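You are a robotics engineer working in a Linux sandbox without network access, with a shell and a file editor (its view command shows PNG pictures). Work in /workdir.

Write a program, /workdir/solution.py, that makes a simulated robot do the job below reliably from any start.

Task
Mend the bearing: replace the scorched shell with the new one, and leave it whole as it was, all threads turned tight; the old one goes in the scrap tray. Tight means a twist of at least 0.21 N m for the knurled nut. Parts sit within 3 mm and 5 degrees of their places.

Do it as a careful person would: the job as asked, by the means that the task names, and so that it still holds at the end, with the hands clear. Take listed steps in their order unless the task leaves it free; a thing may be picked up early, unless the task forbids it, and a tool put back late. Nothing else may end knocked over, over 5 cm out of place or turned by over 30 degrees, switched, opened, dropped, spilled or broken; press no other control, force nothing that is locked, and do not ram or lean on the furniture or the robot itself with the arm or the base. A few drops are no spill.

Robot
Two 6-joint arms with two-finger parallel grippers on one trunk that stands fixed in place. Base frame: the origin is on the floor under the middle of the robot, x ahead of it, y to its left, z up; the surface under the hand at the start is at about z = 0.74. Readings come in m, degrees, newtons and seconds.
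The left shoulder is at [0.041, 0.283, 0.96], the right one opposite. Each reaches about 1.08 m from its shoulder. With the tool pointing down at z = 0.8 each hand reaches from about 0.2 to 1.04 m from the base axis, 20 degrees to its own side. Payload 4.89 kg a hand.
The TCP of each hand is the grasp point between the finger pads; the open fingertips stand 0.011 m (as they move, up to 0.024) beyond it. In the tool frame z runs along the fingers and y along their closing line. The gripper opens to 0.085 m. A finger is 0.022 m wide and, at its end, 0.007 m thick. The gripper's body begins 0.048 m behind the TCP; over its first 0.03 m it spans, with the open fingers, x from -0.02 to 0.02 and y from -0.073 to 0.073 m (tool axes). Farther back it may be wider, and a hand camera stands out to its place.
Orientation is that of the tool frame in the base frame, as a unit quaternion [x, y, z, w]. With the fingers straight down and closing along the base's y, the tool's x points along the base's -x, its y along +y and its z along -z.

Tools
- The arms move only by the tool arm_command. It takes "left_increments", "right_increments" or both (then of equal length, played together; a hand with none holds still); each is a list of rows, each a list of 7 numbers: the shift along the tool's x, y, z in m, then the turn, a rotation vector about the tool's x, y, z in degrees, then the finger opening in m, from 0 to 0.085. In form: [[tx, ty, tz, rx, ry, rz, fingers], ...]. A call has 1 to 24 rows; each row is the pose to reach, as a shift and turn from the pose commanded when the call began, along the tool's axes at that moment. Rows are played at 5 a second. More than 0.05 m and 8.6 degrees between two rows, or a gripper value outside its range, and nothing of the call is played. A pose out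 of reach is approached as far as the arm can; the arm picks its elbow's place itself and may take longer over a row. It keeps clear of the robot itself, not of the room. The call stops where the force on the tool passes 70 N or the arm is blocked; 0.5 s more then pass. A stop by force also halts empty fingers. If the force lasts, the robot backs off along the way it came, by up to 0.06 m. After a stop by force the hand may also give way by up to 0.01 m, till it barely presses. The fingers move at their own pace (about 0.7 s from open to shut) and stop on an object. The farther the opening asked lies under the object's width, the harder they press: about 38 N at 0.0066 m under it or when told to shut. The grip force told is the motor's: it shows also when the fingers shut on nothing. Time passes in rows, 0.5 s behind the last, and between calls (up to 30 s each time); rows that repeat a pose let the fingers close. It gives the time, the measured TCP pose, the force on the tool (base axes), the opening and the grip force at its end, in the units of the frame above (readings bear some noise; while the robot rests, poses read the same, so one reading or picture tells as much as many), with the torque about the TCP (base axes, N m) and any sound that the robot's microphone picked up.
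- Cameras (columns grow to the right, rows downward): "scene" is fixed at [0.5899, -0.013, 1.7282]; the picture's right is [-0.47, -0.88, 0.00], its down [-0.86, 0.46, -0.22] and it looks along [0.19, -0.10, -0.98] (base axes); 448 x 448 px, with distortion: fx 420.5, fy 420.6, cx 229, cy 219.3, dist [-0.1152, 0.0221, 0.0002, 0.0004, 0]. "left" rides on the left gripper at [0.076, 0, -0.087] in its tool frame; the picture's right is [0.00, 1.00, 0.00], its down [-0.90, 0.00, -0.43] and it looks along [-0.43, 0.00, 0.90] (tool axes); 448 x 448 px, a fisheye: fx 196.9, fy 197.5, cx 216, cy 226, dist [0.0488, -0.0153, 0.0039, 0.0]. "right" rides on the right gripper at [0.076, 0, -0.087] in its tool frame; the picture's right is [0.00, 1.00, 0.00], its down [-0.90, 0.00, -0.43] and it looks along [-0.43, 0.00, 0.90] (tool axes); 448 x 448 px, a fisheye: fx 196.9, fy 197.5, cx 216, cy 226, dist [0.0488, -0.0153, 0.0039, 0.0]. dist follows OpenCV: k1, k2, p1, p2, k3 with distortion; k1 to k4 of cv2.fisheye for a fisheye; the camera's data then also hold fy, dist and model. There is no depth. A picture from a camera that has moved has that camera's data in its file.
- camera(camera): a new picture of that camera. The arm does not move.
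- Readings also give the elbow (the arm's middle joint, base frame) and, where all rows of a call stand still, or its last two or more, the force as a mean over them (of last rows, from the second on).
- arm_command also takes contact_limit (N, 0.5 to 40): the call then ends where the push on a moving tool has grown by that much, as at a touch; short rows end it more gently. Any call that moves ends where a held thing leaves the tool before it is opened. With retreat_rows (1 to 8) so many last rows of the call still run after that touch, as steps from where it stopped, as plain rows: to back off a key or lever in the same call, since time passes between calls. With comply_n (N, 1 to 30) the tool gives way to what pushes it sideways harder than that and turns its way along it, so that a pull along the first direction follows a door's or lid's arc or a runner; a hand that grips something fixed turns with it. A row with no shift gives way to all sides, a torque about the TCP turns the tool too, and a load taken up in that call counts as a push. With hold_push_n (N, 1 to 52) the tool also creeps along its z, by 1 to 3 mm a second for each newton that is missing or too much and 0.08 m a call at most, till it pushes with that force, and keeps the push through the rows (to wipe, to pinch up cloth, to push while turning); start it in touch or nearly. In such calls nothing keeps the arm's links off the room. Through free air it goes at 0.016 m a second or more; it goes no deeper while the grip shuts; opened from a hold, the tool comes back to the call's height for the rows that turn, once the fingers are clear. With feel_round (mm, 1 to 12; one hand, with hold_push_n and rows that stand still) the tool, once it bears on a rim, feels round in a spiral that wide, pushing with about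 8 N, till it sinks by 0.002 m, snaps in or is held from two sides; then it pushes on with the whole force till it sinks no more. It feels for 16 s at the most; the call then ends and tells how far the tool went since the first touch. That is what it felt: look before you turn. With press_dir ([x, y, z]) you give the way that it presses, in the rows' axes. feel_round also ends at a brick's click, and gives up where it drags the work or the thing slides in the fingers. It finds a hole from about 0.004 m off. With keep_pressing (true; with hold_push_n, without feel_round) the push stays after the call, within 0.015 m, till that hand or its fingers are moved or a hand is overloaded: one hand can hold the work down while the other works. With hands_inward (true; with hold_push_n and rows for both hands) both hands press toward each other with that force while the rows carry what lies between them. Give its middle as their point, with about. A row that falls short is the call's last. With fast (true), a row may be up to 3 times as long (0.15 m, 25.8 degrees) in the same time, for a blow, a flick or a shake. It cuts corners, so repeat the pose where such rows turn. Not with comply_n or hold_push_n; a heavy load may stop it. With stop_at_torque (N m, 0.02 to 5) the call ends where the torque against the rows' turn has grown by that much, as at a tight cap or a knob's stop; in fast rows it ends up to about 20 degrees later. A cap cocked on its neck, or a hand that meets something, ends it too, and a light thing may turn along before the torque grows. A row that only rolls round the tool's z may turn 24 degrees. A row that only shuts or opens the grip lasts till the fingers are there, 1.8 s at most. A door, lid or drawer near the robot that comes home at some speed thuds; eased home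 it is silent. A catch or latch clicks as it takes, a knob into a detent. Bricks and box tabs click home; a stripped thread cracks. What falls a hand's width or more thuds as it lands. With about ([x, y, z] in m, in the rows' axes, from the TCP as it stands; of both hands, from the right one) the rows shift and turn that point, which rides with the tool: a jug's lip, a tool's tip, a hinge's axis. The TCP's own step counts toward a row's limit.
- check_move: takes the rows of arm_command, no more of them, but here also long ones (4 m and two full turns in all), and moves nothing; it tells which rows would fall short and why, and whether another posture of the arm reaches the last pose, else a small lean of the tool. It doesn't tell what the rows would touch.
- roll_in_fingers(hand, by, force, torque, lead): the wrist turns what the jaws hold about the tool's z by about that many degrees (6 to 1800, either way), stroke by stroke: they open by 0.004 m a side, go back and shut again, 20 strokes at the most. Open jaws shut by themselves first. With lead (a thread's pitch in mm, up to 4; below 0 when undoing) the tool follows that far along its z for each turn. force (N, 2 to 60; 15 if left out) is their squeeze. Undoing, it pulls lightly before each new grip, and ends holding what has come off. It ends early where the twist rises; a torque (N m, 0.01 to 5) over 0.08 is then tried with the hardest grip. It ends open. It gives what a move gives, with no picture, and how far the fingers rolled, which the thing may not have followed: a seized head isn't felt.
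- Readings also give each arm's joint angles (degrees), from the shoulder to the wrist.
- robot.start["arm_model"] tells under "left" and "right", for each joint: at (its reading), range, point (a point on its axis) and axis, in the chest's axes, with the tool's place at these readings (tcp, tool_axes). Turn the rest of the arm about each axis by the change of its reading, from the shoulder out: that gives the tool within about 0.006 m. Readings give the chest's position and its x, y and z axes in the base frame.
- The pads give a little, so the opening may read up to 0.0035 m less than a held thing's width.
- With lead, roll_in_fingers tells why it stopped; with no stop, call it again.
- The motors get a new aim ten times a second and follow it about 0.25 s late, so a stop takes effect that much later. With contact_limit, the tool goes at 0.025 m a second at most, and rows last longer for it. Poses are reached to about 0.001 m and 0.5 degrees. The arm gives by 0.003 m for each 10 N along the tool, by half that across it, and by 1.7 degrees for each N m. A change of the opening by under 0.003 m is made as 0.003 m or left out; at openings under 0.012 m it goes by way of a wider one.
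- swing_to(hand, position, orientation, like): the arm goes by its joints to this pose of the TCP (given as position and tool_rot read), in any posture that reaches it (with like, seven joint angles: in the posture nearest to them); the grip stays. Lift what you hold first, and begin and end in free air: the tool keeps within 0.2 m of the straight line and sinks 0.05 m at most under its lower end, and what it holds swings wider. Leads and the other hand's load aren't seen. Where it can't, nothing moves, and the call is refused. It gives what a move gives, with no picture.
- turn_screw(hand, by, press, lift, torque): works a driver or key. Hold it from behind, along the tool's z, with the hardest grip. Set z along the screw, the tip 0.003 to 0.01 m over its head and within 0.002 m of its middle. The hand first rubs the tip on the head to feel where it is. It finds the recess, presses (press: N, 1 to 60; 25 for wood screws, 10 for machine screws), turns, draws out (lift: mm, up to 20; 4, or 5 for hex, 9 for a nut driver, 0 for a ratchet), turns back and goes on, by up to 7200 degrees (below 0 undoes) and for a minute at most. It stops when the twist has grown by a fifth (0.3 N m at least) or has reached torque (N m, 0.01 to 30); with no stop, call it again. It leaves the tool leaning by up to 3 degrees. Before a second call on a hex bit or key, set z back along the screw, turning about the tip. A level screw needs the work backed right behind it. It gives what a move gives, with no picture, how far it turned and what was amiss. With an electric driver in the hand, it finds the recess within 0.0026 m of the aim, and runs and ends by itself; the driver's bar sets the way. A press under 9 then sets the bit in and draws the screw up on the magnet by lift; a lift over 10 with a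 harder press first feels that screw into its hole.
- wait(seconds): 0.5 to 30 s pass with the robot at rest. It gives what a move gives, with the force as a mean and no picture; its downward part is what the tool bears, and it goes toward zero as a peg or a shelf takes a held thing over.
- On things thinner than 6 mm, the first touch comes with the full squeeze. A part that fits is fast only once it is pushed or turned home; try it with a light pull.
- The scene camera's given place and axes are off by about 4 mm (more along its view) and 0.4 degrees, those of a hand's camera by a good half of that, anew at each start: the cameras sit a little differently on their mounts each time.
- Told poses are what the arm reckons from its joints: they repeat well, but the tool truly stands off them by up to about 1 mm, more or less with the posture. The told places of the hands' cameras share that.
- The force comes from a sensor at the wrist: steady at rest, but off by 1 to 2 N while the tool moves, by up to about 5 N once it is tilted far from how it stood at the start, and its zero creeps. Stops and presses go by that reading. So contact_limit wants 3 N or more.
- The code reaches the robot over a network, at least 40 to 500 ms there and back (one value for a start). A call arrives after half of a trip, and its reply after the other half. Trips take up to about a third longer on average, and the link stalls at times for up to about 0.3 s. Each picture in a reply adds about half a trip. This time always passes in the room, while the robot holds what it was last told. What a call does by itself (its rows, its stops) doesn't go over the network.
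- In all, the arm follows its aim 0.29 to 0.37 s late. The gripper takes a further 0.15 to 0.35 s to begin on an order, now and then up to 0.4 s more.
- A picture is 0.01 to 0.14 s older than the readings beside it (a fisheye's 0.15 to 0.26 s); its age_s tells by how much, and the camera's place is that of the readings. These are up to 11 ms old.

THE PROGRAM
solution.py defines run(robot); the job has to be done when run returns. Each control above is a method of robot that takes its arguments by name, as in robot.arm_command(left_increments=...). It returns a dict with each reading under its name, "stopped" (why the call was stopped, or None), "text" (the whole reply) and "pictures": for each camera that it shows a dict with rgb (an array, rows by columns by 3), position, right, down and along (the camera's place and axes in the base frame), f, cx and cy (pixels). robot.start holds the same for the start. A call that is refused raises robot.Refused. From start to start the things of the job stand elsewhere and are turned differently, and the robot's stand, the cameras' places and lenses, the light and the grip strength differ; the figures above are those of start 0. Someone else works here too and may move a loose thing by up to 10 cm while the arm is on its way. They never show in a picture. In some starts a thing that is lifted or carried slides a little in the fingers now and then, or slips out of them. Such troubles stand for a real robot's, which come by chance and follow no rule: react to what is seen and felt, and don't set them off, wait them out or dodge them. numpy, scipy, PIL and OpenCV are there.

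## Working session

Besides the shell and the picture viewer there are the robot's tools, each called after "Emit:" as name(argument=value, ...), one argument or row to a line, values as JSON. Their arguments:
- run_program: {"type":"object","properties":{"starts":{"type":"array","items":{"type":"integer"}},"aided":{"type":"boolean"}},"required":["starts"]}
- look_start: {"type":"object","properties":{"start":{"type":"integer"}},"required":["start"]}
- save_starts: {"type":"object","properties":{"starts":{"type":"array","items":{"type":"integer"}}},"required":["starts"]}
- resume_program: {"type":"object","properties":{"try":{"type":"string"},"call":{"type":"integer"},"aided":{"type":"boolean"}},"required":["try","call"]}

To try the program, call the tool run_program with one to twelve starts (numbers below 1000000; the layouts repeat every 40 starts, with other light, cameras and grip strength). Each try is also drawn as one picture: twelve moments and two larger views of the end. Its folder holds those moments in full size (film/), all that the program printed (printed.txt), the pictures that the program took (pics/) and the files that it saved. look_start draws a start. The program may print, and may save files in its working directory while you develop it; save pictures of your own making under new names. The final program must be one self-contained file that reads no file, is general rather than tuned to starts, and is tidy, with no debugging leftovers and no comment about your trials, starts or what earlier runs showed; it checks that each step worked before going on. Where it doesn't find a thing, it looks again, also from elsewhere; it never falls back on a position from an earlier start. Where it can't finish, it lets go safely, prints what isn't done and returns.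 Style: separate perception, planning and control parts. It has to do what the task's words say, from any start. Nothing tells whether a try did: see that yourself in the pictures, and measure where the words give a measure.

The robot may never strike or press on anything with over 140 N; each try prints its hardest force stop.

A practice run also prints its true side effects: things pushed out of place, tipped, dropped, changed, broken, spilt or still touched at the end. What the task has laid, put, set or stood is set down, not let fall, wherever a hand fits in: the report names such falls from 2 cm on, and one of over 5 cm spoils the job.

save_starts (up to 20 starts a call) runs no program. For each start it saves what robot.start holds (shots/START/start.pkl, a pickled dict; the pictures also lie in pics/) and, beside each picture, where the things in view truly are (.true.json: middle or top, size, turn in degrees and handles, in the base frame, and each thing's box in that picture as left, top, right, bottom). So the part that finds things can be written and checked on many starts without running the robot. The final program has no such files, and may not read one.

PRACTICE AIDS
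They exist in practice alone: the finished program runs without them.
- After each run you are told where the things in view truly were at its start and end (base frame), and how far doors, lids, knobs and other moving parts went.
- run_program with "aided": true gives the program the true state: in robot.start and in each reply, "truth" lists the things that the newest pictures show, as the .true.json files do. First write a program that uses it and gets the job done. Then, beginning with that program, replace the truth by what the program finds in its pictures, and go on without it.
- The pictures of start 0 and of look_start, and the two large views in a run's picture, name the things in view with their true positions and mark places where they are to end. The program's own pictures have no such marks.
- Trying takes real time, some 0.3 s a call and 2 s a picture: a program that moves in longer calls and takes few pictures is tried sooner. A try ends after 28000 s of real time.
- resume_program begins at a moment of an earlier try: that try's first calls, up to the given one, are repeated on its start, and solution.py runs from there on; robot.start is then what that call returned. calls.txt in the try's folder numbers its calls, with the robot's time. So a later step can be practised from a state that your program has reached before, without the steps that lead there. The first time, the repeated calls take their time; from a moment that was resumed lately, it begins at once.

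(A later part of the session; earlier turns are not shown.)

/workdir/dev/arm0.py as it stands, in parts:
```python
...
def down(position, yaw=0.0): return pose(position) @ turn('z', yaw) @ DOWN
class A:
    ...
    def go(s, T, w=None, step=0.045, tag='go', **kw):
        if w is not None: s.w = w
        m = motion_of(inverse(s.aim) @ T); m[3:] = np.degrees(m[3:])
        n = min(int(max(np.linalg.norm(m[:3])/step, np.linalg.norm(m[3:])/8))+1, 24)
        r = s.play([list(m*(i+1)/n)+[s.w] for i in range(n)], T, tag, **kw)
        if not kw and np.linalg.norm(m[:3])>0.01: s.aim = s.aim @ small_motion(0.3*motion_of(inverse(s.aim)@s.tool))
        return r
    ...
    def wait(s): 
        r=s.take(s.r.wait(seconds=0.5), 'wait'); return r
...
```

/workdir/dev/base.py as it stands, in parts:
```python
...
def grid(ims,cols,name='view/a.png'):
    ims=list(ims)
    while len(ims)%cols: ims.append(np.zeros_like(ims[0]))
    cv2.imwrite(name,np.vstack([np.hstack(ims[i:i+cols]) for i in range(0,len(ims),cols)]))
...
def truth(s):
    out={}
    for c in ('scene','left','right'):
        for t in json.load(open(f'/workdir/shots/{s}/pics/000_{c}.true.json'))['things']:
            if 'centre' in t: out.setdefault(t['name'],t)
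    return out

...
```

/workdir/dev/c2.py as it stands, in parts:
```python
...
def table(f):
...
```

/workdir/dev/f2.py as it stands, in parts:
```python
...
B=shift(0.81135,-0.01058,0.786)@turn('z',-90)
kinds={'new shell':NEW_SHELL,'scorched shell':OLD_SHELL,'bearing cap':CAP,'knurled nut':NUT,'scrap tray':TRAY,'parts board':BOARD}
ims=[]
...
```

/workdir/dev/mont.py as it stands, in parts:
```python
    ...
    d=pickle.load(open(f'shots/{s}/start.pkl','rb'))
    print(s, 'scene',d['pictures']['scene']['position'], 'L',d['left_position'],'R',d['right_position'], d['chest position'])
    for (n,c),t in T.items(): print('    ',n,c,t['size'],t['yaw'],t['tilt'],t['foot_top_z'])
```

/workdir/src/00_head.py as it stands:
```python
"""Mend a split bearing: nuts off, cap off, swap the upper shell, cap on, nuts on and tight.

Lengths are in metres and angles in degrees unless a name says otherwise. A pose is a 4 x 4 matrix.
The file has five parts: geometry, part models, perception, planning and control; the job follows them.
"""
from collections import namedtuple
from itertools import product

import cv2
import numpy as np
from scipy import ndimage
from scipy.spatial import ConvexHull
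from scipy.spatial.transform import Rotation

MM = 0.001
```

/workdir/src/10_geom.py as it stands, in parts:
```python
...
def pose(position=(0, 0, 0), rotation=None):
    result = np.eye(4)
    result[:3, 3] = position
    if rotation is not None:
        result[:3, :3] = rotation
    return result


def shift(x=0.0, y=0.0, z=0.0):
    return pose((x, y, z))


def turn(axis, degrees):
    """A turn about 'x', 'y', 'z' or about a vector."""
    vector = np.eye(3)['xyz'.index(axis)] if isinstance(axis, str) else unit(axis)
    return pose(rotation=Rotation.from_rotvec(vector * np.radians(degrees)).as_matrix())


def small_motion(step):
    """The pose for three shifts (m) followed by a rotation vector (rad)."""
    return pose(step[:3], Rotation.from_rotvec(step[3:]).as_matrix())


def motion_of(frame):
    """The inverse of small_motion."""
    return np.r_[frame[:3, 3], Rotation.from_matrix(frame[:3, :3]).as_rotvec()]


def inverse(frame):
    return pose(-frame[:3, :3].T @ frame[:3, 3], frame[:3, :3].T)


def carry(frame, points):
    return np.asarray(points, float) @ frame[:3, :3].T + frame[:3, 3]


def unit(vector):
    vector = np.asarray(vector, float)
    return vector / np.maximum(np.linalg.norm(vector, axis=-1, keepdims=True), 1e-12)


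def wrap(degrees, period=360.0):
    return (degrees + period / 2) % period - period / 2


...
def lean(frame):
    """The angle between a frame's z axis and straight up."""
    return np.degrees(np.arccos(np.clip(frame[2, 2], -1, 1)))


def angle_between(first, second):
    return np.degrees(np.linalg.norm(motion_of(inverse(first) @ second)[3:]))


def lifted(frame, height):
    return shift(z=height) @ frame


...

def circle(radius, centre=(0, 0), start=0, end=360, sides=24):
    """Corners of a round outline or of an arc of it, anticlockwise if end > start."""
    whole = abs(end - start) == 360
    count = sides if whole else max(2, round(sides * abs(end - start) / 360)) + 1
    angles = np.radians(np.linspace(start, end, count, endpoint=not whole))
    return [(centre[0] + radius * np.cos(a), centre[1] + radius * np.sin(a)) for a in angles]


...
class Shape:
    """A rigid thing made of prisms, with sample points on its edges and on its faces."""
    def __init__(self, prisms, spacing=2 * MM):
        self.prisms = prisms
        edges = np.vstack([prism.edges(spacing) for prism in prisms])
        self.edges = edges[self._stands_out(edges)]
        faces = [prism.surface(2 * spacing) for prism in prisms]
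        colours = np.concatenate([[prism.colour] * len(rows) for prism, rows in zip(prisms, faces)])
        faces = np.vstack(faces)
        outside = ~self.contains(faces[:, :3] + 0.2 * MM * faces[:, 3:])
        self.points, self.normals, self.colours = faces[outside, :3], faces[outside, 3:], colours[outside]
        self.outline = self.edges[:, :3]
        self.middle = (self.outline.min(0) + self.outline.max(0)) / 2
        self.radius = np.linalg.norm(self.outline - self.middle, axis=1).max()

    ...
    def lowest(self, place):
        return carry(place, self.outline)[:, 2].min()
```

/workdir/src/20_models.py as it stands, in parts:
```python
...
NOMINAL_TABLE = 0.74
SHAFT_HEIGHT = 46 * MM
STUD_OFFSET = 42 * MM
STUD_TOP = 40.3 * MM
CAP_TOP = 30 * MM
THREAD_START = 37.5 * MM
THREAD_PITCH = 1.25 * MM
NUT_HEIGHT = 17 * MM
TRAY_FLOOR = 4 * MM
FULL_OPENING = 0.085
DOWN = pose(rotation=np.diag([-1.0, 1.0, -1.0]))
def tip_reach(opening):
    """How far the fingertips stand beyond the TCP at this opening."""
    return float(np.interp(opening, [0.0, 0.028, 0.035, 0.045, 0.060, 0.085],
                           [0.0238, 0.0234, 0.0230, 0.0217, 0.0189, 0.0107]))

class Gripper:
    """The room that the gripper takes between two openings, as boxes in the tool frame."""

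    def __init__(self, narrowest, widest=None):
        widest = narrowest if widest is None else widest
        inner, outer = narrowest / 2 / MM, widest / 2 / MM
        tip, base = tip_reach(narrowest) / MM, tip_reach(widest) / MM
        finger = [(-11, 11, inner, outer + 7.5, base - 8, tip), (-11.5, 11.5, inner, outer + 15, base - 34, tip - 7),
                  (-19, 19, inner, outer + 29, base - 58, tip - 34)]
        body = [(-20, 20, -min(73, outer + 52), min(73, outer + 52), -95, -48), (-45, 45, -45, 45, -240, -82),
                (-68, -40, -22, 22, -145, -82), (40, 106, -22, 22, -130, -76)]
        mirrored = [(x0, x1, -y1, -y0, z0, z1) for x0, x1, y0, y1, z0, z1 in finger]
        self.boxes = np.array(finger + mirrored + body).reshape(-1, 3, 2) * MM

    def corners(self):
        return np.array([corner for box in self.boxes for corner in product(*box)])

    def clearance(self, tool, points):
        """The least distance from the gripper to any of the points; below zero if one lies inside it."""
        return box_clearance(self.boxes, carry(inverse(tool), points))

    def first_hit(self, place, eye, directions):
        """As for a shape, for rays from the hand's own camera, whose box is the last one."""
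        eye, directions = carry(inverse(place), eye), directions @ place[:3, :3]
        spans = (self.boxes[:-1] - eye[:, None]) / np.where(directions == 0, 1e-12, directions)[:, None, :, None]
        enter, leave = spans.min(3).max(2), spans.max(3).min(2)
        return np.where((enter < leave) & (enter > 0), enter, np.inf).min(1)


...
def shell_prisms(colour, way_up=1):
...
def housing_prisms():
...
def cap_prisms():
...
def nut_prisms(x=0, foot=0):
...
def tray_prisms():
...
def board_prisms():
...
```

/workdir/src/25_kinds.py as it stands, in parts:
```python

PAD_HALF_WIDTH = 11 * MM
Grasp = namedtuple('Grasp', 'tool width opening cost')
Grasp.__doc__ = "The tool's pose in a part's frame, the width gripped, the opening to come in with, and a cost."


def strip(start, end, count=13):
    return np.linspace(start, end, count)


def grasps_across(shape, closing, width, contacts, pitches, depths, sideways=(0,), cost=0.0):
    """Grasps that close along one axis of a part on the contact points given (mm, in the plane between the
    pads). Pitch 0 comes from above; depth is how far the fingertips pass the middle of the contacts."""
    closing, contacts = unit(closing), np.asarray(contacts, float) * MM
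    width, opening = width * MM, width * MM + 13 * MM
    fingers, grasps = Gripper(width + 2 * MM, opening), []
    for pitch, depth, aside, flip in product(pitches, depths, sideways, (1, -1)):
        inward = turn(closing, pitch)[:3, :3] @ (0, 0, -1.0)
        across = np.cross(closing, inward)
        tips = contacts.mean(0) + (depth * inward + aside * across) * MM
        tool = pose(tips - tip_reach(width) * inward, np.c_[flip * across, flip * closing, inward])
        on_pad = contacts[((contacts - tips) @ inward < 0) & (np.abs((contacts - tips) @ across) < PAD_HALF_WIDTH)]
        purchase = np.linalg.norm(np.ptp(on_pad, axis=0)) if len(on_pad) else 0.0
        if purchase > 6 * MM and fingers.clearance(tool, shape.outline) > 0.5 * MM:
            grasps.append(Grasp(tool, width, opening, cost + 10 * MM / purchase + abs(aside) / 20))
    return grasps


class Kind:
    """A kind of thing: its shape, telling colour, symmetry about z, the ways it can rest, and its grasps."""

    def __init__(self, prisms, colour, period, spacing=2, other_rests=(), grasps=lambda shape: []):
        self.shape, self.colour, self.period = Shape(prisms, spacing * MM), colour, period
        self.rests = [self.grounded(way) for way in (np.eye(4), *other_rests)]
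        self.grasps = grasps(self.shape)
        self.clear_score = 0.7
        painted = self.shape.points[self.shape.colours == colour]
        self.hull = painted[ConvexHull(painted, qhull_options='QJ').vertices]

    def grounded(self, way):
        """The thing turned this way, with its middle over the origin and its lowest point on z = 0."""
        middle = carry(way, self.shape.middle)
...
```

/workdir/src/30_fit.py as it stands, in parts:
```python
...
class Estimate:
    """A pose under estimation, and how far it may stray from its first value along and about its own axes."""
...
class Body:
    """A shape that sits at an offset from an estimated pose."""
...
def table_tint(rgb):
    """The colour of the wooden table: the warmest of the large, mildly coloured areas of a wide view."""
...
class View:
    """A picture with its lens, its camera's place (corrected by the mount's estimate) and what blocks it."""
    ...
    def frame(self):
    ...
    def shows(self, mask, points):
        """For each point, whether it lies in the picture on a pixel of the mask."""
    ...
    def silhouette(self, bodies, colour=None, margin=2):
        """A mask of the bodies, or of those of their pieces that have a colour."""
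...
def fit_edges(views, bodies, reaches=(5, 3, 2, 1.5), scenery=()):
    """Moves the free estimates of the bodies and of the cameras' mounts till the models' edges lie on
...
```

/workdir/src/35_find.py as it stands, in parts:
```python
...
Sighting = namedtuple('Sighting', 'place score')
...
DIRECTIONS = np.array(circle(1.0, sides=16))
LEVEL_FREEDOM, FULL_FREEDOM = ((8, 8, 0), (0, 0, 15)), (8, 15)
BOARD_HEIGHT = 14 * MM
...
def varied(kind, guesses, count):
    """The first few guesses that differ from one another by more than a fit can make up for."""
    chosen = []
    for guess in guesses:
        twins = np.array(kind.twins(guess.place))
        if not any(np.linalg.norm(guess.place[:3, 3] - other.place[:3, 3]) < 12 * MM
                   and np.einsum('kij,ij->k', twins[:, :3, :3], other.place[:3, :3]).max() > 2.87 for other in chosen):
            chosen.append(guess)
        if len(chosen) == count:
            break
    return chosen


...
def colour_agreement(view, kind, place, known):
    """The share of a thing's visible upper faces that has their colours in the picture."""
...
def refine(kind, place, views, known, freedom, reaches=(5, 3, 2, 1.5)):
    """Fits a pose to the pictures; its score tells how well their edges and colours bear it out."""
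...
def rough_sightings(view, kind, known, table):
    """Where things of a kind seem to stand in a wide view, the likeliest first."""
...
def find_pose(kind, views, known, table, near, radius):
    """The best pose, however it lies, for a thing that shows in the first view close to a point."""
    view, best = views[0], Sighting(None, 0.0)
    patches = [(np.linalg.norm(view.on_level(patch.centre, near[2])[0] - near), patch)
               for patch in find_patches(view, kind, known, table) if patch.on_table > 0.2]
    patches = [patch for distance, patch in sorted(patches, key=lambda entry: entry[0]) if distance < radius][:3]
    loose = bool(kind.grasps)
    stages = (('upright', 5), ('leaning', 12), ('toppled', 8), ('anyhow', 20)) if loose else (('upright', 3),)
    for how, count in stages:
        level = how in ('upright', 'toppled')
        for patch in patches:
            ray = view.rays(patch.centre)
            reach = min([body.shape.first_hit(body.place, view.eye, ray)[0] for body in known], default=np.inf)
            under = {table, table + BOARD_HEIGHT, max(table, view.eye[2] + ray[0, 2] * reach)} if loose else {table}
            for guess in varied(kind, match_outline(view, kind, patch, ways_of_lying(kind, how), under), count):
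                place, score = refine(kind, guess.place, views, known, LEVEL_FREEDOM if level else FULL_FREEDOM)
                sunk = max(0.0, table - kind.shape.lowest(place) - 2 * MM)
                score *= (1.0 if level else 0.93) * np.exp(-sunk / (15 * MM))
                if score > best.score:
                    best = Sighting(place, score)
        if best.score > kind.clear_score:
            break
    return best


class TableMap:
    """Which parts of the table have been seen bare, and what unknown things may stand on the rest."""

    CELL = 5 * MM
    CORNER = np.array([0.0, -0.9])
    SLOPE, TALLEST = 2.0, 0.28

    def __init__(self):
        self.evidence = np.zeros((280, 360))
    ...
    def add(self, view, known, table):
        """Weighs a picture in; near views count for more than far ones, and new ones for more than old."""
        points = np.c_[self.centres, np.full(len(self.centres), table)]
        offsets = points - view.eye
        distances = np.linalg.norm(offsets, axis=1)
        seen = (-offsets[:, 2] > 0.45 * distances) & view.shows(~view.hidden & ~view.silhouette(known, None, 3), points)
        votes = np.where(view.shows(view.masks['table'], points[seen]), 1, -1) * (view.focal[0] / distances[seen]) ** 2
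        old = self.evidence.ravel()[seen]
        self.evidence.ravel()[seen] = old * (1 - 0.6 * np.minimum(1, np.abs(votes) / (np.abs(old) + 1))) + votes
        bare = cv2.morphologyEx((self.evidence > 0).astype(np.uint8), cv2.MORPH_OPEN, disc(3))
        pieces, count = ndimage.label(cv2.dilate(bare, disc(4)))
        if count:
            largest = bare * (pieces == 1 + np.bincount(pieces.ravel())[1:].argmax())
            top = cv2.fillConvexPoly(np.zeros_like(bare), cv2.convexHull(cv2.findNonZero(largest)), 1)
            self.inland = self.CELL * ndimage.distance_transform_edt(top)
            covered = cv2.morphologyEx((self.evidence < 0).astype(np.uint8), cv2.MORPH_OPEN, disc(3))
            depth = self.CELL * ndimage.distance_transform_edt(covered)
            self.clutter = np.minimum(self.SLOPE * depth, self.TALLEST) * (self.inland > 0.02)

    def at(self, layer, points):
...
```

```bash
cd /workdir; python3 - <<'E'
import re
def sub(f,a,b):
    s=open(f).read(); assert s.count(a)==1,(f,a,s.count(a)); open(f,'w').write(s.replace(a,b))
sub('src/00_head.py','from itertools import product','from functools import lru_cache\nfrom itertools import islice, product')
sub('src/10_geom.py','''def lifted(frame, height):
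    return shift(z=height) @ frame
''','''def roll_between(first, second):
    """The part of the turn from one pose to another that goes round their own z."""
    change = first[..., :3, :3].swapaxes(-1, -2) @ second[..., :3, :3]
    return np.degrees(np.arctan2(change[..., 1, 0] - change[..., 0, 1], change[..., 0, 0] + change[..., 1, 1]))


def distance(first, second):
    return np.linalg.norm(first[:3, 3] - second[:3, 3])


def lifted(frame, height):
    return shift(z=height) @ frame


def at_height(frame, height):
    return lifted(frame, height - frame[2, 3])


def distances_to_line(points, start, end):
    """How far points lie from the line between two others, seen from above."""
    offsets, line = points[:, :2] - start[:2], end[:2] - start[:2]
    shares = np.clip(offsets @ line / max(line @ line, 1e-12), 0, 1)
    return np.linalg.norm(offsets - shares[:, None] * line, axis=1)
''')
sub('src/10_geom.py','''        self.outline = self.edges[:, :3]
''','''        self.outline = self.edges[:, :3]
        self.hull = convex_hull(self.outline)
''')
sub('src/10_geom.py','''def circle(radius''','''def convex_hull(points):
    return points[ConvexHull(points).vertices]


def circle(radius''')
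sub('src/10_geom.py','return carry(place, self.outline)[:, 2].min()','return carry(place, self.hull)[:, 2].min()')
sub('src/20_models.py','''reshape(-1, 3, 2) * MM

    def corners(self):
        return np.array([corner for box in self.boxes for corner in product(*box)])
''','''reshape(-1, 3, 2) * MM
        self.corners = np.array([corner for box in self.boxes for corner in product(*box)])
''')
sub('src/20_models.py','class Gripper:','@lru_cache(maxsize=None)\nclass Gripper:')
sub('src/20_models.py','@lru_cache(maxsize=None)\nclass Gripper:','class Gripper:')
sub('src/00_head.py','from functools import lru_cache\n','')
s=open('src/25_kinds.py').read()
a=s.index('PAD_HALF_WIDTH'); 
new='''PAD_HALF_WIDTH = 11 * MM
Grasp = namedtuple('Grasp', 'tool width opening gripper cost')
Grasp.__doc__ = """The tool's pose in a part's frame, the width gripped, the opening to come in with, the room
that the gripper takes meanwhile, and a cost that grows as the hold gets poorer."""


def strip(start, end, count=13):
    return np.linspace(start, end, count)


def grasps_across(shape, closing, width, contacts, pitches, depths, sideways=(0,), cost=0.0):
    """Grasps that close along one axis of a part on the contact points given (mm, in the plane between the
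    pads). Pitch 0 comes from above; depth is how far the fingertips pass the middle of the contacts."""
    closing, contacts = unit(closing), np.asarray(contacts, float) * MM
    width, opening = width * MM, width * MM + 13 * MM
    gripper, grasps = Gripper(width + 2 * MM, opening), []
    for pitch, depth, aside, flip in product(pitches, depths, sideways, (1, -1)):
        inward = turn(closing, pitch)[:3, :3] @ (0, 0, -1.0)
        across = np.cross(closing, inward)
        tips = contacts.mean(0) + (depth * inward + aside * across) * MM
        tool = pose(tips - tip_reach(width) * inward, np.c_[flip * across, flip * closing, inward])
        on_pad = contacts[((contacts - tips) @ inward < 0) & (np.abs((contacts - tips) @ across) < PAD_HALF_WIDTH)]
        purchase = np.linalg.norm(np.ptp(on_pad, axis=0)) if len(on_pad) else 0.0
        if purchase > 6 * MM and gripper.clearance(tool, shape.outline) > 0.5 * MM:
            grasps.append(Grasp(tool, width, opening, gripper, cost + 10 * MM / purchase + abs(aside) / 20))
    return grasps


def shell_grasps(shape):
    flange = [(x, 0, z) for x in range(-24, 25, 3) for z in range(1, 29, 3)
              if np.hypot(x, z) > 15.2 and abs(x) + z < 46]
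    over_shaft = [(x, 0, z) for x in (-8, 0, 8) for z in (20, 22, 28)]
    others = grasps_across(shape, (0, 1, 0), 44.9, flange, range(0, 360, 15), (-4, 2, 8), (-8, 0, 8), 0.3)
    others += grasps_across(shape, (1, 0, 0), 40.0, [(0, y, z) for y in (-9, 9) for z in (1, 5, 12)], (0, 180), [2.5],
                            cost=0.6)
    for end in (-20.6, 20.6):
        others += grasps_across(shape, (1, 0, 0), 49.6, strip((0, end, 0), (0, end, 21)), range(0, 360, 15),
                                (0, 6), (-6, 0, 6), 1.0)
    return grasps_across(shape, (0, 1, 0), 44.9, over_shaft, [0], [3.5]), others


def cap_grasps(shape):
    oiler = strip((0, 0, 31), (0, 0, 45))
    face = [(x, 0, z) for x in range(-27, 28, 3) for z in range(1, 30, 3) if abs(x) > 21 or z > 22]
    return (grasps_across(shape, (1, 0, 0), 12.9, oiler, [0], [6])
            + grasps_across(shape, (0, 1, 0), 12.9, oiler, [0], [6], cost=1.0),
            grasps_across(shape, (0, 1, 0), 34.8, face, range(0, 360, 15), (2, 8), cost=1.5))


def nut_grasps(shape):
    def all_round(*how):
        grasps = grasps_across(shape, (0, 1, 0), 28.0, strip((0, 0, 5), (0, 0, 17)), *how)
        return [grasp._replace(tool=way @ grasp.tool) for way in [turn('z', angle) for angle in range(0, 180, 15)]
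                for grasp in grasps]

    return all_round([0], [7.5]), all_round(range(0, 360, 10), (-1, 2, 5), (-6, -3, 0, 3, 6), 0.5)


class Kind:
    """A kind of thing: its shape, telling colour and symmetry about z, the score of a clear sighting, the
    ways it can rest, the grasps that suit its seat on the bearing, and all its grasps."""

    def __init__(self, prisms, colour, period, clear_score, spacing, other_rests=(), grasps=lambda shape: ([], [])):
        self.shape = Shape(prisms, spacing * MM)
        self.colour, self.period, self.clear_score = colour, period, clear_score
        self.rests = [self.grounded(way) for way in (np.eye(4), *other_rests)]
        self.seating, others = grasps(self.shape)
        self.grasps = self.seating + others
        self.hull = convex_hull(self.shape.points[self.shape.colours == colour])
        self.turns = np.array([turn('z', angle) for angle in range(0, 360, period)])

    def grounded(self, way):
        """The thing turned this way, with its middle over the origin and its lowest point on z = 0."""
        middle = carry(way, self.shape.middle)
        return shift(-middle[0], -middle[1], -self.shape.lowest(way)) @ way

    def twins(self, place):
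        """The poses that look the same as this one."""
        return place @ self.turns

    def twin_like(self, place, other):
        return min(self.twins(place), key=lambda twin: angle_between(twin, other))


SHELL_RESTS = turn('y', 90), turn('x', 90), turn('x', 180)
HOUSING = Kind(housing_prisms(), 'blue', 180, 0.6, 2.5)
NEW_SHELL = Kind(shell_prisms('bronze'), 'bronze', 180, 0.68, 2, SHELL_RESTS, shell_grasps)
OLD_SHELL = Kind(shell_prisms('scorched'), 'scorched', 180, 0.6, 2, SHELL_RESTS, shell_grasps)
CAP = Kind(cap_prisms(), 'blue', 180, 0.68, 2, [turn('x', 90)], cap_grasps)
NUT = Kind(nut_prisms(), 'steel', 15, 0.7, 1.5, [turn('y', 90), turn('y', 180)], nut_grasps)
TRAY = Kind(tray_prisms(), 'red', 180, 0.5, 4)
BOARD = Kind(board_prisms(), 'wood', 90, 0.4, 4)
BEARING = Kind(housing_prisms() + shell_prisms('scorched') + cap_prisms()
               + nut_prisms(-42, 30) + nut_prisms(42, 30), 'blue', 180, 0.55, 2.5)
'''
open('src/25_kinds.py','w').write('\n\n'+new)
sub('src/35_find.py','twins = np.array(kind.twins(guess.place))','twins = kind.twins(guess.place)')
sub('src/35_find.py','np.linalg.norm(guess.place[:3, 3] - other.place[:3, 3]) < 12 * MM','distance(guess.place, other.place) < 12 * MM')
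sub('src/35_find.py','''    patches = [patch for distance, patch in sorted(patches, key=lambda entry: entry[0]) if distance < radius][:3]''','''    patches = [patch for gap, patch in sorted(patches, key=lambda entry: entry[0]) if gap < radius][:3]''')
sub('src/35_find.py','''        seen = (-offsets[:, 2] > 0.45 * distances) & view.shows(~view.hidden & ~view.silhouette(known, None, 3), points)
''','''        in_view = (-offsets[:, 2] > 0.45 * distances) & view.shows(~view.hidden, points)
        explained = in_view & view.shows(view.silhouette(known, None, 3), points)
        self.evidence.ravel()[explained] = np.maximum(self.evidence.ravel()[explained], 0)
        seen = in_view & ~explained
''')
E
cat > src/40_plan.py <<'E'


# ======================================================================================================
# Planning: what is known of the workplace, what an arm reaches, and how to take, carry and lay things
# ======================================================================================================

STANDOFF = 45 * MM
Goal = namedtuple('Goal', 'place cost')
Transfer = namedtuple('Transfer', 'grasp place')


class Part:
    """A thing of the job, its pose (None while it is held or unknown) and its seat in the bearing's frame."""

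    def __init__(self, name, kind, seat=None):
        self.name, self.kind, self.seat, self.place = name, kind, seat, None

    @property
    def middle(self):
        return carry(self.place, self.kind.shape.middle)


class Workplace:
    """All that is known of the table and the things on it."""

    def __init__(self):
        self.table, self.map = NOMINAL_TABLE, TableMap()
        self.bearing = Part('bearing', BEARING)
        self.tray, self.board = Part('scrap tray', TRAY), Part('parts board', BOARD)
        self.old_shell = Part('scorched shell', OLD_SHELL, np.eye(4))
        self.new_shell = Part('new shell', NEW_SHELL, np.eye(4))
        self.cap = Part('cap', CAP, np.eye(4))
        self.nuts = [Part(name, NUT, shift(side * STUD_OFFSET, 0, CAP_TOP))
                     for name, side in (('first nut', -1), ('second nut', 1))]
        self.parts = [self.bearing, self.tray, self.board, self.old_shell, self.new_shell, self.cap, *self.nuts]

    def set_bearing(self, place):
        """From here on the bearing is known as a housing with parts on their seats."""
        self.bearing.kind, self.bearing.place = HOUSING, place
        self.table = place[2, 3] - SHAFT_HEIGHT
        for part in (self.old_shell, self.cap, *self.nuts):
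            part.place = self.seat(part)

    def seat(self, part):
        return self.bearing.place @ part.seat

    def height_on_seat(self, part):
        """How far a part stands above its seat, or None if it is not in line with that."""
        offset = inverse(self.seat(part)) @ part.place
        return offset[2, 3] if np.hypot(*offset[:2, 3]) < 4 * MM and lean(offset) < 10 else None

    def lies_in_tray(self, part):
        middle = carry(inverse(self.tray.place), part.middle)
        return np.all(np.abs(middle - TRAY.shape.middle) < np.ptp(TRAY.shape.hull, axis=0) / 2)

    def bodies(self, without=None):
        return [Body(part.kind.shape, part.place) for part in self.parts
                if part.place is not None and part is not without]

    def obstacles(self, without=None):
        """Points all over the known things."""
        return np.vstack([np.zeros((0, 3))] + [carry(body.place, points) for body in self.bodies(without)
                                               for points in (body.shape.outline, body.shape.points)])

    def clutter_tops(self):
        heights = self.map.clutter.ravel()
        return np.c_[self.map.centres, self.table + heights][heights > 0]

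    def depth_in_clutter(self, points):
        """How deep the worst of each group of points lies in the room that unknown things may take."""
        heights = self.map.at(self.map.clutter, points)
        return np.maximum((self.table + heights - points[..., 2]) * (heights > 0), 0).max(-1)


class Chain:
    """The joints of one arm, to tell which tool poses it reaches and in what posture."""

    LEAST_BEND, END_MARGIN = 14, 8
    LINK_RADIUS = 0.07

    def __init__(self, start, hand):
        model = start['arm_model'][hand]
        chest = pose(start['chest position'], np.transpose(start['chest axes']))
        real = np.linalg.norm(model['axis'], axis=1) > 0.5
        self.axes = unit(np.array(model['axis'])[real]) @ chest[:3, :3].T
        self.points = carry(chest, np.array(model['point'])[real])
        self.home = np.array(model['at'])[real]
        self.limits = np.array(model['range'])[real] + (self.END_MARGIN, -self.END_MARGIN)
        self.limits[2, 0] = self.LEAST_BEND
        self.tool = chest @ pose(model['tcp'], Rotation.from_matrix(np.transpose(model['tool_axes'])).as_matrix())
        self.roll_sign = np.sign(self.axes[-1] @ self.tool[:3, 2])

    def forward(self, angles):
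        """For rows of joint angles: the tool's pose, and each joint's axis and place."""
        frames, axes, points = np.tile(np.eye(4), (len(angles), 1, 1)), [], []
        for axis, point, change in zip(self.axes, self.points, np.radians(angles - self.home).T):
            axes.append(frames[:, :3, :3] @ axis)
            points.append(frames[:, :3, :3] @ point + frames[:, :3, 3])
            step = np.tile(np.eye(4), (len(angles), 1, 1))
            step[:, :3, :3] = Rotation.from_rotvec(np.outer(change, axis)).as_matrix()
            step[:, :3, 3] = point - step[:, :3, :3] @ point
            frames = frames @ step
        return frames @ self.tool, np.stack(axes, 1), np.stack(points, 1)

    def postures(self, tools):
        """For each tool pose: whether it is reached, the wrist's roll, and points under the forearm and wrist."""
        angles = np.tile(self.home, (len(tools), 1))
        angles[:, -1] += self.roll_sign * roll_between(self.tool, tools)
        for _ in range(18):
            reached, axes, points = self.forward(angles)
            misses = np.c_[tools[:, :3, 3] - reached[:, :3, 3],
                           Rotation.from_matrix(tools[:, :3, :3] @ reached[:, :3, :3].swapaxes(1, 2)).as_rotvec()]
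            slopes = np.concatenate([np.cross(axes, reached[:, None, :3, 3] - points), axes], axis=2)
            steps = np.linalg.solve(slopes @ slopes.swapaxes(1, 2) + 1e-4 * np.eye(6), slopes @ misses[..., None])[..., 0]
            angles += np.degrees(steps / np.maximum(1, np.abs(steps).max(1, keepdims=True) / 0.4))
            angles[:, :-1] = np.clip(angles[:, :-1], *self.limits[:-1].T)
        rolls = self.roll_sign * wrap(angles[:, -1])
        good = (np.abs(misses).max(1) < 1 * MM) & (np.abs(rolls) < self.limits[-1, 1])
        links = np.linspace(points[:, 2:5], points[:, 3:6], 5, axis=1).reshape(len(tools), -1, 3)
        return good, rolls, links - (0, 0, self.LINK_RADIUS)


class Planner:
    """Chooses grasps, places, viewpoints and routes by their costs."""

    MOST_TILT, MARGIN, LOWEST_CARRY = 55, 20 * MM, 45 * MM

    def __init__(self, work):
        self.work = work

    def efforts(self, arm, tools):
        """The cost for an arm of each tool pose; endless where it does not get there."""
        good, rolls, links = arm.chain.postures(tools)
        good &= links[..., 2].min(1) > self.work.table
        return np.where(good, np.abs(rolls - arm.roll) / 400 + self.work.depth_in_clutter(links) / 0.02, np.inf)

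    def crowding(self, tool, gripper, obstacles):
        """The cost of having little room round the gripper; endless where it would touch something."""
        room = gripper.clearance(tool, obstacles[np.linalg.norm(obstacles - tool[:3, 3], axis=1) < 0.15])
        if room < 0.5 * MM:
            return np.inf
        return 3 * max(0.0, 1 - room / (12 * MM)) + self.work.depth_in_clutter(carry(tool, gripper.corners)) / 0.03

    def ranked(self, arm, tools, grasps, costs, obstacles):
        """Yields the cost and index of each tool pose that the arm can take with its grasp, the cheap ones first."""
        tilts = np.degrees(np.arccos(np.clip(-tools[:, 2, 2], -1, 1)))
        corners = np.array([grasp.gripper.corners for grasp in grasps])
        lowest = (corners @ tools[:, 2, :3, None]).min((1, 2)) + tools[:, 2, 3]
        costs = costs + tilts / 25
        usable = np.nonzero((tilts < self.MOST_TILT) & (lowest > self.work.table + 1.5 * MM))[0]
        usable = usable[np.argsort(costs[usable])]
        for batch in (usable[k:k + 100] for k in range(0, len(usable), 100)):
            totals = costs[batch] + self.efforts(arm, lifted(tools[batch], STANDOFF))
            entries = [(total + self.crowding(tools[k], grasps[k].gripper, obstacles), k)
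                       for total, k in zip(totals, batch) if total < np.inf]
            yield from sorted(entry for entry in entries if entry[0] < np.inf)

    def takes(self, arm, part, grasps):
        """Yields the cost and grasp for each way to take a part where it lies."""
        tools = part.place @ np.array([grasp.tool for grasp in grasps])
        costs = np.array([grasp.cost for grasp in grasps])
        for cost, k in self.ranked(arm, tools, grasps, costs, self.work.obstacles(part)):
            yield cost, grasps[k]

    def put(self, arm, part, grasp, goals):
        """The cost and place of the best goal for a part held in this grasp; the place is None if there is none."""
        if not goals:
            return np.inf, None
        places, costs = (np.array(column) for column in zip(*goals))
        best = next(self.ranked(arm, places @ grasp.tool, [grasp] * len(goals), costs, self.work.obstacles(part)), None)
        return (np.inf, None) if best is None else (best[0], places[best[1]])

    def transfer(self, arm, part, grasps, goals):
        """The best way to take a part and bring it to one of the goals, or None."""
        ways = ((cost, grasp, *self.put(arm, part, grasp, goals)) for cost, grasp in self.takes(arm, part, grasps))
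        ways = [(take + put, Transfer(grasp, place))
                for take, grasp, put, place in islice((way for way in ways if way[3] is not None), 6)]
        return min(ways, key=lambda way: way[0])[1] if ways else None

    def reaches_over(self, arm, points, height):
        """For each point, the least cost of holding the tool straight down at a height over it."""
        tools = np.array([shift(*point[:2], height) @ turn('z', angle) @ DOWN for point in points for angle in (0, 90)])
        return self.efforts(arm, tools).reshape(-1, 2).min(1)

    def spots(self, part, rest, arms):
        """Goals on bare table near the bearing, clear of its edge and of other things, that all these arms reach."""
        work, shape = self.work, part.kind.shape
        room = work.map.room(work.bodies(part))
        steps = np.arange(-0.36, 0.37, 0.015)
        points = np.array(list(product(steps, steps))) + work.bearing.place[:2, 3]
        points = points[work.map.at(room, points) > 25 * MM]
        if not len(points):
            return []
        ways = np.array([turn('z', angle) @ rest for angle in range(0, 360, 30)])
        feet = points[:, None, None] + np.array([carry(way, shape.hull)[:, :2] for way in ways])
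        free, inland = work.map.at(room, feet).min(2), work.map.at(work.map.inland, feet).min(2)
        costs = (np.linalg.norm(points - work.bearing.place[:2, 3], axis=1)[:, None] / 0.08
                 + np.maximum(40 * MM - free, 0) / (8 * MM) + np.maximum(90 * MM - inland, 0) / (25 * MM))
        costs[(free < 10 * MM) | (inland < 25 * MM)] = np.inf
        for arm in arms:
            costs += self.reaches_over(arm, points, work.table + 0.2)[:, None]
        goals = []
        for _ in range(5):
            k = costs.min(1).argmin()
            goals += [Goal(shift(*points[k], work.table) @ twin, cost) for way, cost in zip(ways, costs[k])
                      if cost < np.inf for twin in part.kind.twins(way)]
            costs[np.linalg.norm(points - points[k], axis=1) < 40 * MM] = np.inf
        return goals

    def in_tray(self, rest):
        floor = self.work.tray.place @ shift(z=TRAY_FLOOR)
        return [Goal(floor @ turn('z', angle) @ rest, 0.0) for angle in range(0, 360, 30)]

    def viewpoint(self, arm, point, height, unlike=()):
        """The cost and tool pose of the best view down on a point that differs from the earlier views given."""
        choices = list(product((0.04, 0.07, 0.10, 0.14, 0.19), range(0, 360, 30)))
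        tools = np.array([shift(*point[:2], self.work.table + height) @ turn('z', angle) @ DOWN @ shift(-ahead)
                          for ahead, angle in choices])
        corners = Gripper(FULL_OPENING).corners @ tools[:, :3, :3].swapaxes(1, 2) + tools[:, None, :3, 3]
        costs = self.efforts(arm, tools) + self.work.depth_in_clutter(corners) / 0.03
        costs += np.array([ahead / 0.03 for ahead, _ in choices])
        for earlier in unlike:
            costs += 1.5 * (np.abs(roll_between(earlier, tools)) < 80)
        best = tools[costs.argmin()]
        return costs.min(), at_height(best, max(best[2, 3], self.clear_height(best, best, arm.solid)))

    def clear_height(self, start, end, solid):
        """The least height of the tool at which the points that ride with it pass over everything on a way."""
        offsets = np.vstack([solid @ frame[:3, :3].T for frame in (start, end)])
        radii = np.hypot(offsets[:, 0], offsets[:, 1]) + self.MARGIN
        things = np.vstack([self.work.obstacles(), self.work.clutter_tops()])
        gaps = distances_to_line(things, start[:3, 3], end[:3, 3])
        near = gaps < radii.max()
        depths = np.where(radii > gaps[near, None], -offsets[:, 2], -np.inf).max(1)
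        return np.max(things[near, 2] + depths + self.MARGIN,
                      initial=self.work.table + self.LOWEST_CARRY - offsets[:, 2].min())

    def route(self, start, end, solid):
        """The poses to pass on a way that goes up, across and down."""
        height = self.clear_height(start, end, solid)
        return [at_height(frame, height) for frame in (start, end) if frame[2, 3] < height - 3 * MM] + [end]
E
cat > src/50_control.py <<'E'


# ======================================================================================================
# Control: cameras, arm moves, and the skills of the hands
# ======================================================================================================

class Mishap(Exception):
    """A step did not go as planned; it can be tried again."""


class Unfinished(Exception):
    """The job cannot be finished."""


Load = namedtuple('Load', 'part grasp')


class Camera:
    def __init__(self, robot, name, mount):
        self.robot, self.name, self.mount = robot, name, mount
        self.tint = table_tint(robot.start['pictures'][name]['rgb'])

    def view(self, blockers=()):
        return View(self.robot.camera(camera=self.name)['pictures'][self.name], self.tint, self.mount, blockers)


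class Arm:
    """One arm, its gripper and its camera. Rows count from the commanded pose, so that is kept as the aim."""

    ROW_TURN, ROW_ROLL, CALL_ROWS = 8.0, 23.9, 21

    def __init__(self, robot, hand, readings):
        self.robot, self.hand, self.readings = robot, hand, readings
        self.chain = Chain(robot.start, hand)
        self.camera = Camera(robot, hand, Estimate(np.eye(4), 2.5, 0.3))
        self.aim, self.opening = self.tool, min(self.width, FULL_OPENING)
        self.load, self.parked = None, False

    def reading(self, name):
        return self.readings[f'{self.hand}_{name}']

    @property
    def tool(self):
        return pose(self.reading('position'), Rotation.from_quat(self.reading('tool_rot')).as_matrix())

    @property
    def width(self):
        return self.reading('width')

    @property
    def roll(self):
        """The wrist's angle, counted about the tool's z."""
        return self.chain.roll_sign * self.reading('joint angles')[-1]

    @property
    def twist(self):
        """The torque against a roll about the tool's z."""
        return -np.dot(self.reading('moment'), self.tool[:3, 2])

    @property
    def load_place(self):
        return self.tool @ inverse(self.load.grasp.tool)

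    @property
    def solid(self):
        """Points, in the tool's frame, that outline the gripper and what it holds."""
        if not self.load:
            return Gripper(0.0, FULL_OPENING).corners
        hull = carry(inverse(self.load.grasp.tool), self.load.part.kind.shape.hull)
        return np.vstack([self.load.grasp.gripper.corners, hull])

    def _note(self, reply):
        """Takes the readings of a reply in, and makes sure that the load is still held."""
        self.readings.update(reply)
        if self.load and (self.width < self.load.grasp.width - 4 * MM or 'left the tool' in (reply['stopped'] or '')):
            part, part.place = self.load.part, self.load_place
            self.load, self.aim = None, self.tool
            raise Mishap(f'the {part.name} slipped out of the fingers')

    def _play(self, steps, end, **limits):
        """Plays steps (a shift, then a rotation vector in degrees). Tells whether one of the limits ended them."""
        start, rows = self.aim, [[*map(float, step), float(self.opening)] for step in steps]
        reply = self.robot.arm_command(**{f'{self.hand}_increments': rows}, **limits)
        self._note(reply)
        stopped, line = reply['stopped'] or '', unit(end[:3, 3] - start[:3, 3])
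        if "row's line" in stopped:
            self.aim = pose(start[:3, 3] + line * (line @ (self.tool[:3, 3] - start[:3, 3])), start[:3, :3])
        elif stopped or any('out of reach' in name for name in reply):
            self.aim = self.tool
        else:
            self.aim = end
        if stopped and 'asked' not in stopped:
            raise Mishap(f'the {self.hand} arm was stopped')
        return bool(stopped)

    def move(self, target, opening=None, stride=0.04, **limits):
        """Goes straight to a pose, rolling the way that the wrist allows. Tells whether a limit ended the move."""
        self.opening = self.opening if opening is None else opening
        start, way = self.aim, target[:3, 3] - self.aim[:3, 3]
        roll = roll_between(start, target)
        if abs(roll) > 5 or np.linalg.norm(way) > 0.1:
            wanted = self.chain.postures(target[None])[1][0] - self.roll
            roll = wanted + wrap(roll - wanted)
        swing = motion_of(inverse(start @ turn('z', roll)) @ target) * (0, 0, 0, 1, 1, 1)
        angle = np.hypot(roll, np.degrees(np.linalg.norm(swing)))
        count = 1 + int(max(np.linalg.norm(way) / stride, angle / self.ROW_TURN))
        path = [pose(share * way) @ start @ turn('z', share * roll) @ small_motion(share * swing)
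                for share in np.arange(1, count + 1) / count]
        for leg in np.array_split(path, 1 + (count - 1) // self.CALL_ROWS):
            steps = np.array([motion_of(inverse(self.aim) @ frame) for frame in leg])
            if self._play(np.c_[steps[:, :3], np.degrees(steps[:, 3:])], leg[-1], **limits):
                return True
        if not limits and np.linalg.norm(way) > 0.01:
            drift = motion_of(inverse(self.aim) @ self.tool)
            self.aim = self.aim @ small_motion(drift * (1.0 if np.linalg.norm(drift[:3]) > 4 * MM else 0.3))
        return False

    def feel_to(self, target, force, stride=3 * MM):
        """Moves slowly towards a pose till the hand meets this force; tells whether it did."""
        return self.move(target, stride=stride, contact_limit=force)

    def roll_by(self, degrees, lead=0.0, row=ROW_ROLL, **limits):
        """Rolls round the tool's z, advancing by a lead for each turn. Tells whether a limit ended the roll."""
        count, advance = int(np.ceil(abs(degrees) / row + 1e-6)), lead * degrees / 360
        steps = np.outer(np.arange(1, count + 1) / count, (0, 0, advance, 0, 0, degrees))
        return self._play(steps, self.aim @ shift(z=advance) @ turn('z', degrees), **limits)

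    def grip(self, opening):
        self.opening = max(opening, 0.0)
        self._play([np.zeros(6)], self.aim)

    def settle(self):
        self._note({'stopped': None, **self.robot.wait(seconds=0.5)})

    def view(self, of_load=False):
        """A picture from the hand's camera, once the arm is at rest."""
        self.settle()
        blockers = [Body(Gripper(self.width), self.tool)]
        if self.load and not of_load:
            blockers.append(Body(self.load.part.kind.shape, self.load_place))
        return self.camera.view(blockers)


class Hands:
    """Carries things about with either arm, while the other waits out of the way."""

    PARKING = {'left': (0.55, 0.38, 1.10), 'right': (0.55, -0.38, 1.10)}
    SQUEEZE, TOUCH = 8 * MM, 5.0

    def __init__(self, robot, planner):
        readings = dict(robot.start)
        self.arms = [Arm(robot, hand, readings) for hand in self.PARKING]
        self.planner = planner

    def _follow(self, arm, target, opening):
        *route, end = self.planner.route(arm.aim, target, arm.solid)
        for waypoint in route:
            arm.move(waypoint)
        arm.move(end, opening)

    def park(self, arms=None):
        for arm in self.arms if arms is None else arms:
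            if not arm.parked:
                target = pose(self.PARKING[arm.hand]) @ DOWN
                if arm.aim[2, 3] > self.planner.work.table + 0.2:
                    arm.move(at_height(arm.aim, max(arm.aim[2, 3], target[2, 3])))
                self._follow(arm, target, None)
                arm.parked = True

    def travel(self, arm, target, opening=None):
        self.park([other for other in self.arms if other is not arm])
        arm.parked = False
        self._follow(arm, target, opening)

    def reach_round(self, arm, part, grasp):
        """Brings the open fingers to either side of a part."""
        tool = part.place @ grasp.tool
        self.travel(arm, tool @ shift(z=-STANDOFF), grasp.opening)
        arm.feel_to(tool, self.TOUCH, 5 * MM)
        if distance(arm.tool, tool) > 4 * MM:
            self.withdraw(arm)
            raise Mishap(f'the fingers did not get round the {part.name}')

    def shut_on(self, arm, part, grasp):
        arm.grip(grasp.width - self.SQUEEZE)
        if abs(arm.width - grasp.width) > 3.5 * MM:
            self.release(arm, grasp.opening)
            raise Mishap(f'the fingers did not shut on the {part.name}')

    def lift(self, arm, part, grasp):
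        """Raises a part that the fingers have shut on."""
        arm.load, part.place = Load(part, grasp), None
        arm.move(lifted(arm.aim, STANDOFF + 5 * MM), stride=10 * MM)

    def take(self, arm, part, grasp):
        self.reach_round(arm, part, grasp)
        self.shut_on(arm, part, grasp)
        self.lift(arm, part, grasp)

    def withdraw(self, arm):
        arm.move(arm.aim @ shift(z=-STANDOFF), stride=15 * MM)

    def release(self, arm, opening):
        arm.load = None
        arm.grip(opening)
        self.withdraw(arm)

    def lay(self, arm, place):
        """Lowers the load till it rests on something at this place, and lets it go."""
        part, grasp = arm.load
        tool = place @ grasp.tool
        self.travel(arm, lifted(tool, STANDOFF))
        touched = arm.feel_to(lifted(tool, -15 * MM), self.TOUCH)
        if not touched or arm.tool[2, 3] > tool[2, 3] + 15 * MM:
            arm.move(lifted(tool, STANDOFF))
            raise Mishap(f'the {part.name} did not come to rest where it should')
        part.place = place
        self.release(arm, grasp.opening)


class Threads:
    """Turns the knurled nuts on their studs, a stroke of the wrist at a time."""

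    STROKE_END, OPEN, LIGHT, HARD = 165, 36 * MM, 24 * MM, 0.0
    RESISTANCE, AIM_TWIST, LEAST_TWIST = 0.1, 0.35, 0.27

    def __init__(self, arm):
        self.arm = arm

    def wind_back(self, direction):
        self.arm.grip(self.OPEN)
        self.arm.roll_by(-direction * self.STROKE_END - self.arm.roll)

    def stroke(self, direction, **limits):
        """Turns the nut with a light grip as far as the wrist goes; gives the angle and whether a limit ended it."""
        self.arm.grip(self.LIGHT)
        if self.arm.width < self.LIGHT + 1.5 * MM:
            raise Mishap('the fingers missed the nut')
        before = self.arm.roll
        stopped = self.arm.roll_by(direction * self.STROKE_END - before, THREAD_PITCH, **limits)
        return abs(self.arm.roll - before), stopped

    def holds(self):
        """Whether the nut in the fingers withstands a light pull; if not, it has been lifted a little."""
        start = self.arm.aim
        held = self.arm.feel_to(lifted(start, 7 * MM), 4.0, 1.5 * MM)
        if held:
            self.arm.move(start)
        return held

    def undo(self, height):
        """Unscrews the nut between the fingers, which stands this high on its seat, and ends holding it."""
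        to_go = (THREAD_START - CAP_TOP - height) / THREAD_PITCH * 360
        for count in range(12):
            self.wind_back(-1)
            if count == 0 or to_go < -360:
                self.arm.grip(self.HARD)
                self.arm.roll_by(-20, row=3)
            to_go -= self.stroke(-1)[0]
            if to_go < 0 and not self.holds():
                return
        raise Mishap('the nut did not come off')

    def tighten(self):
        """Turns the nut on in small steps with the hardest grip; gives the greatest twist that it took."""
        self.arm.grip(self.OPEN)
        idle = self.arm.twist
        if self.arm.roll > self.STROKE_END - 90:
            self.arm.roll_by(-120)
        self.arm.settle()
        idle = (idle + self.arm.twist) / 2
        self.arm.grip(self.HARD)
        twists = [0.0]
        while len(twists) < 30 and twists[-1] < self.AIM_TWIST and (len(twists) < 6 or max(twists) > 0.15):
            self.arm.roll_by(2.5, row=1.25)
            twists.append(self.arm.twist - idle)
        self.arm.grip(self.OPEN)
        return max(twists)

    def run_down(self):
        """Screws the nut between the fingers on till it is tight; gives the number of turns that this took."""
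        turned = 0.0
        for _ in range(14):
            self.wind_back(1)
            angle, resisted = self.stroke(1, stop_at_torque=self.RESISTANCE)
            turned += angle
            if (resisted or turned > 7 * 360) and self.tighten() > self.LEAST_TWIST:
                return turned / 360
        raise Mishap('the nut did not get tight')
E
cat > src/60_job.py <<'E'


# ======================================================================================================
# The job: looking for things with the robot's cameras, and the steps of the repair
# ======================================================================================================

class Seeker:
    """Moves the cameras to where they see a thing, and keeps what is known of the workplace up to date."""

    CLOSE, HIGH = 0.13, 0.24

    def __init__(self, robot, work, planner, hands):
        self.work, self.planner, self.hands = work, planner, hands
        self.scene_camera = Camera(robot, 'scene', Estimate(np.eye(4)))

    def overview(self):
        self.hands.park()
        return self.scene_camera.view()

    def look_at(self, point, height, unlike=()):
        """The arm that is best placed to look down on a point and its picture; None if no arm gets there."""
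        choices = [(*self.planner.viewpoint(arm, point, height, unlike), arm) for arm in self.hands.arms]
        cost, tool, arm = min(choices, key=lambda choice: choice[0] + (choice[2] is not self.hands.arms[0]))
        if cost == np.inf:
            return None
        self.hands.travel(arm, tool, None if arm.load else FULL_OPENING)
        return arm, arm.view()

    def map_table(self, view, without=None):
        self.work.map.add(view, self.work.bodies(without), self.work.table)

    def survey(self):
        """Notes roughly where the things stand, as far as the scene camera shows them."""
        work, view = self.work, self.overview()
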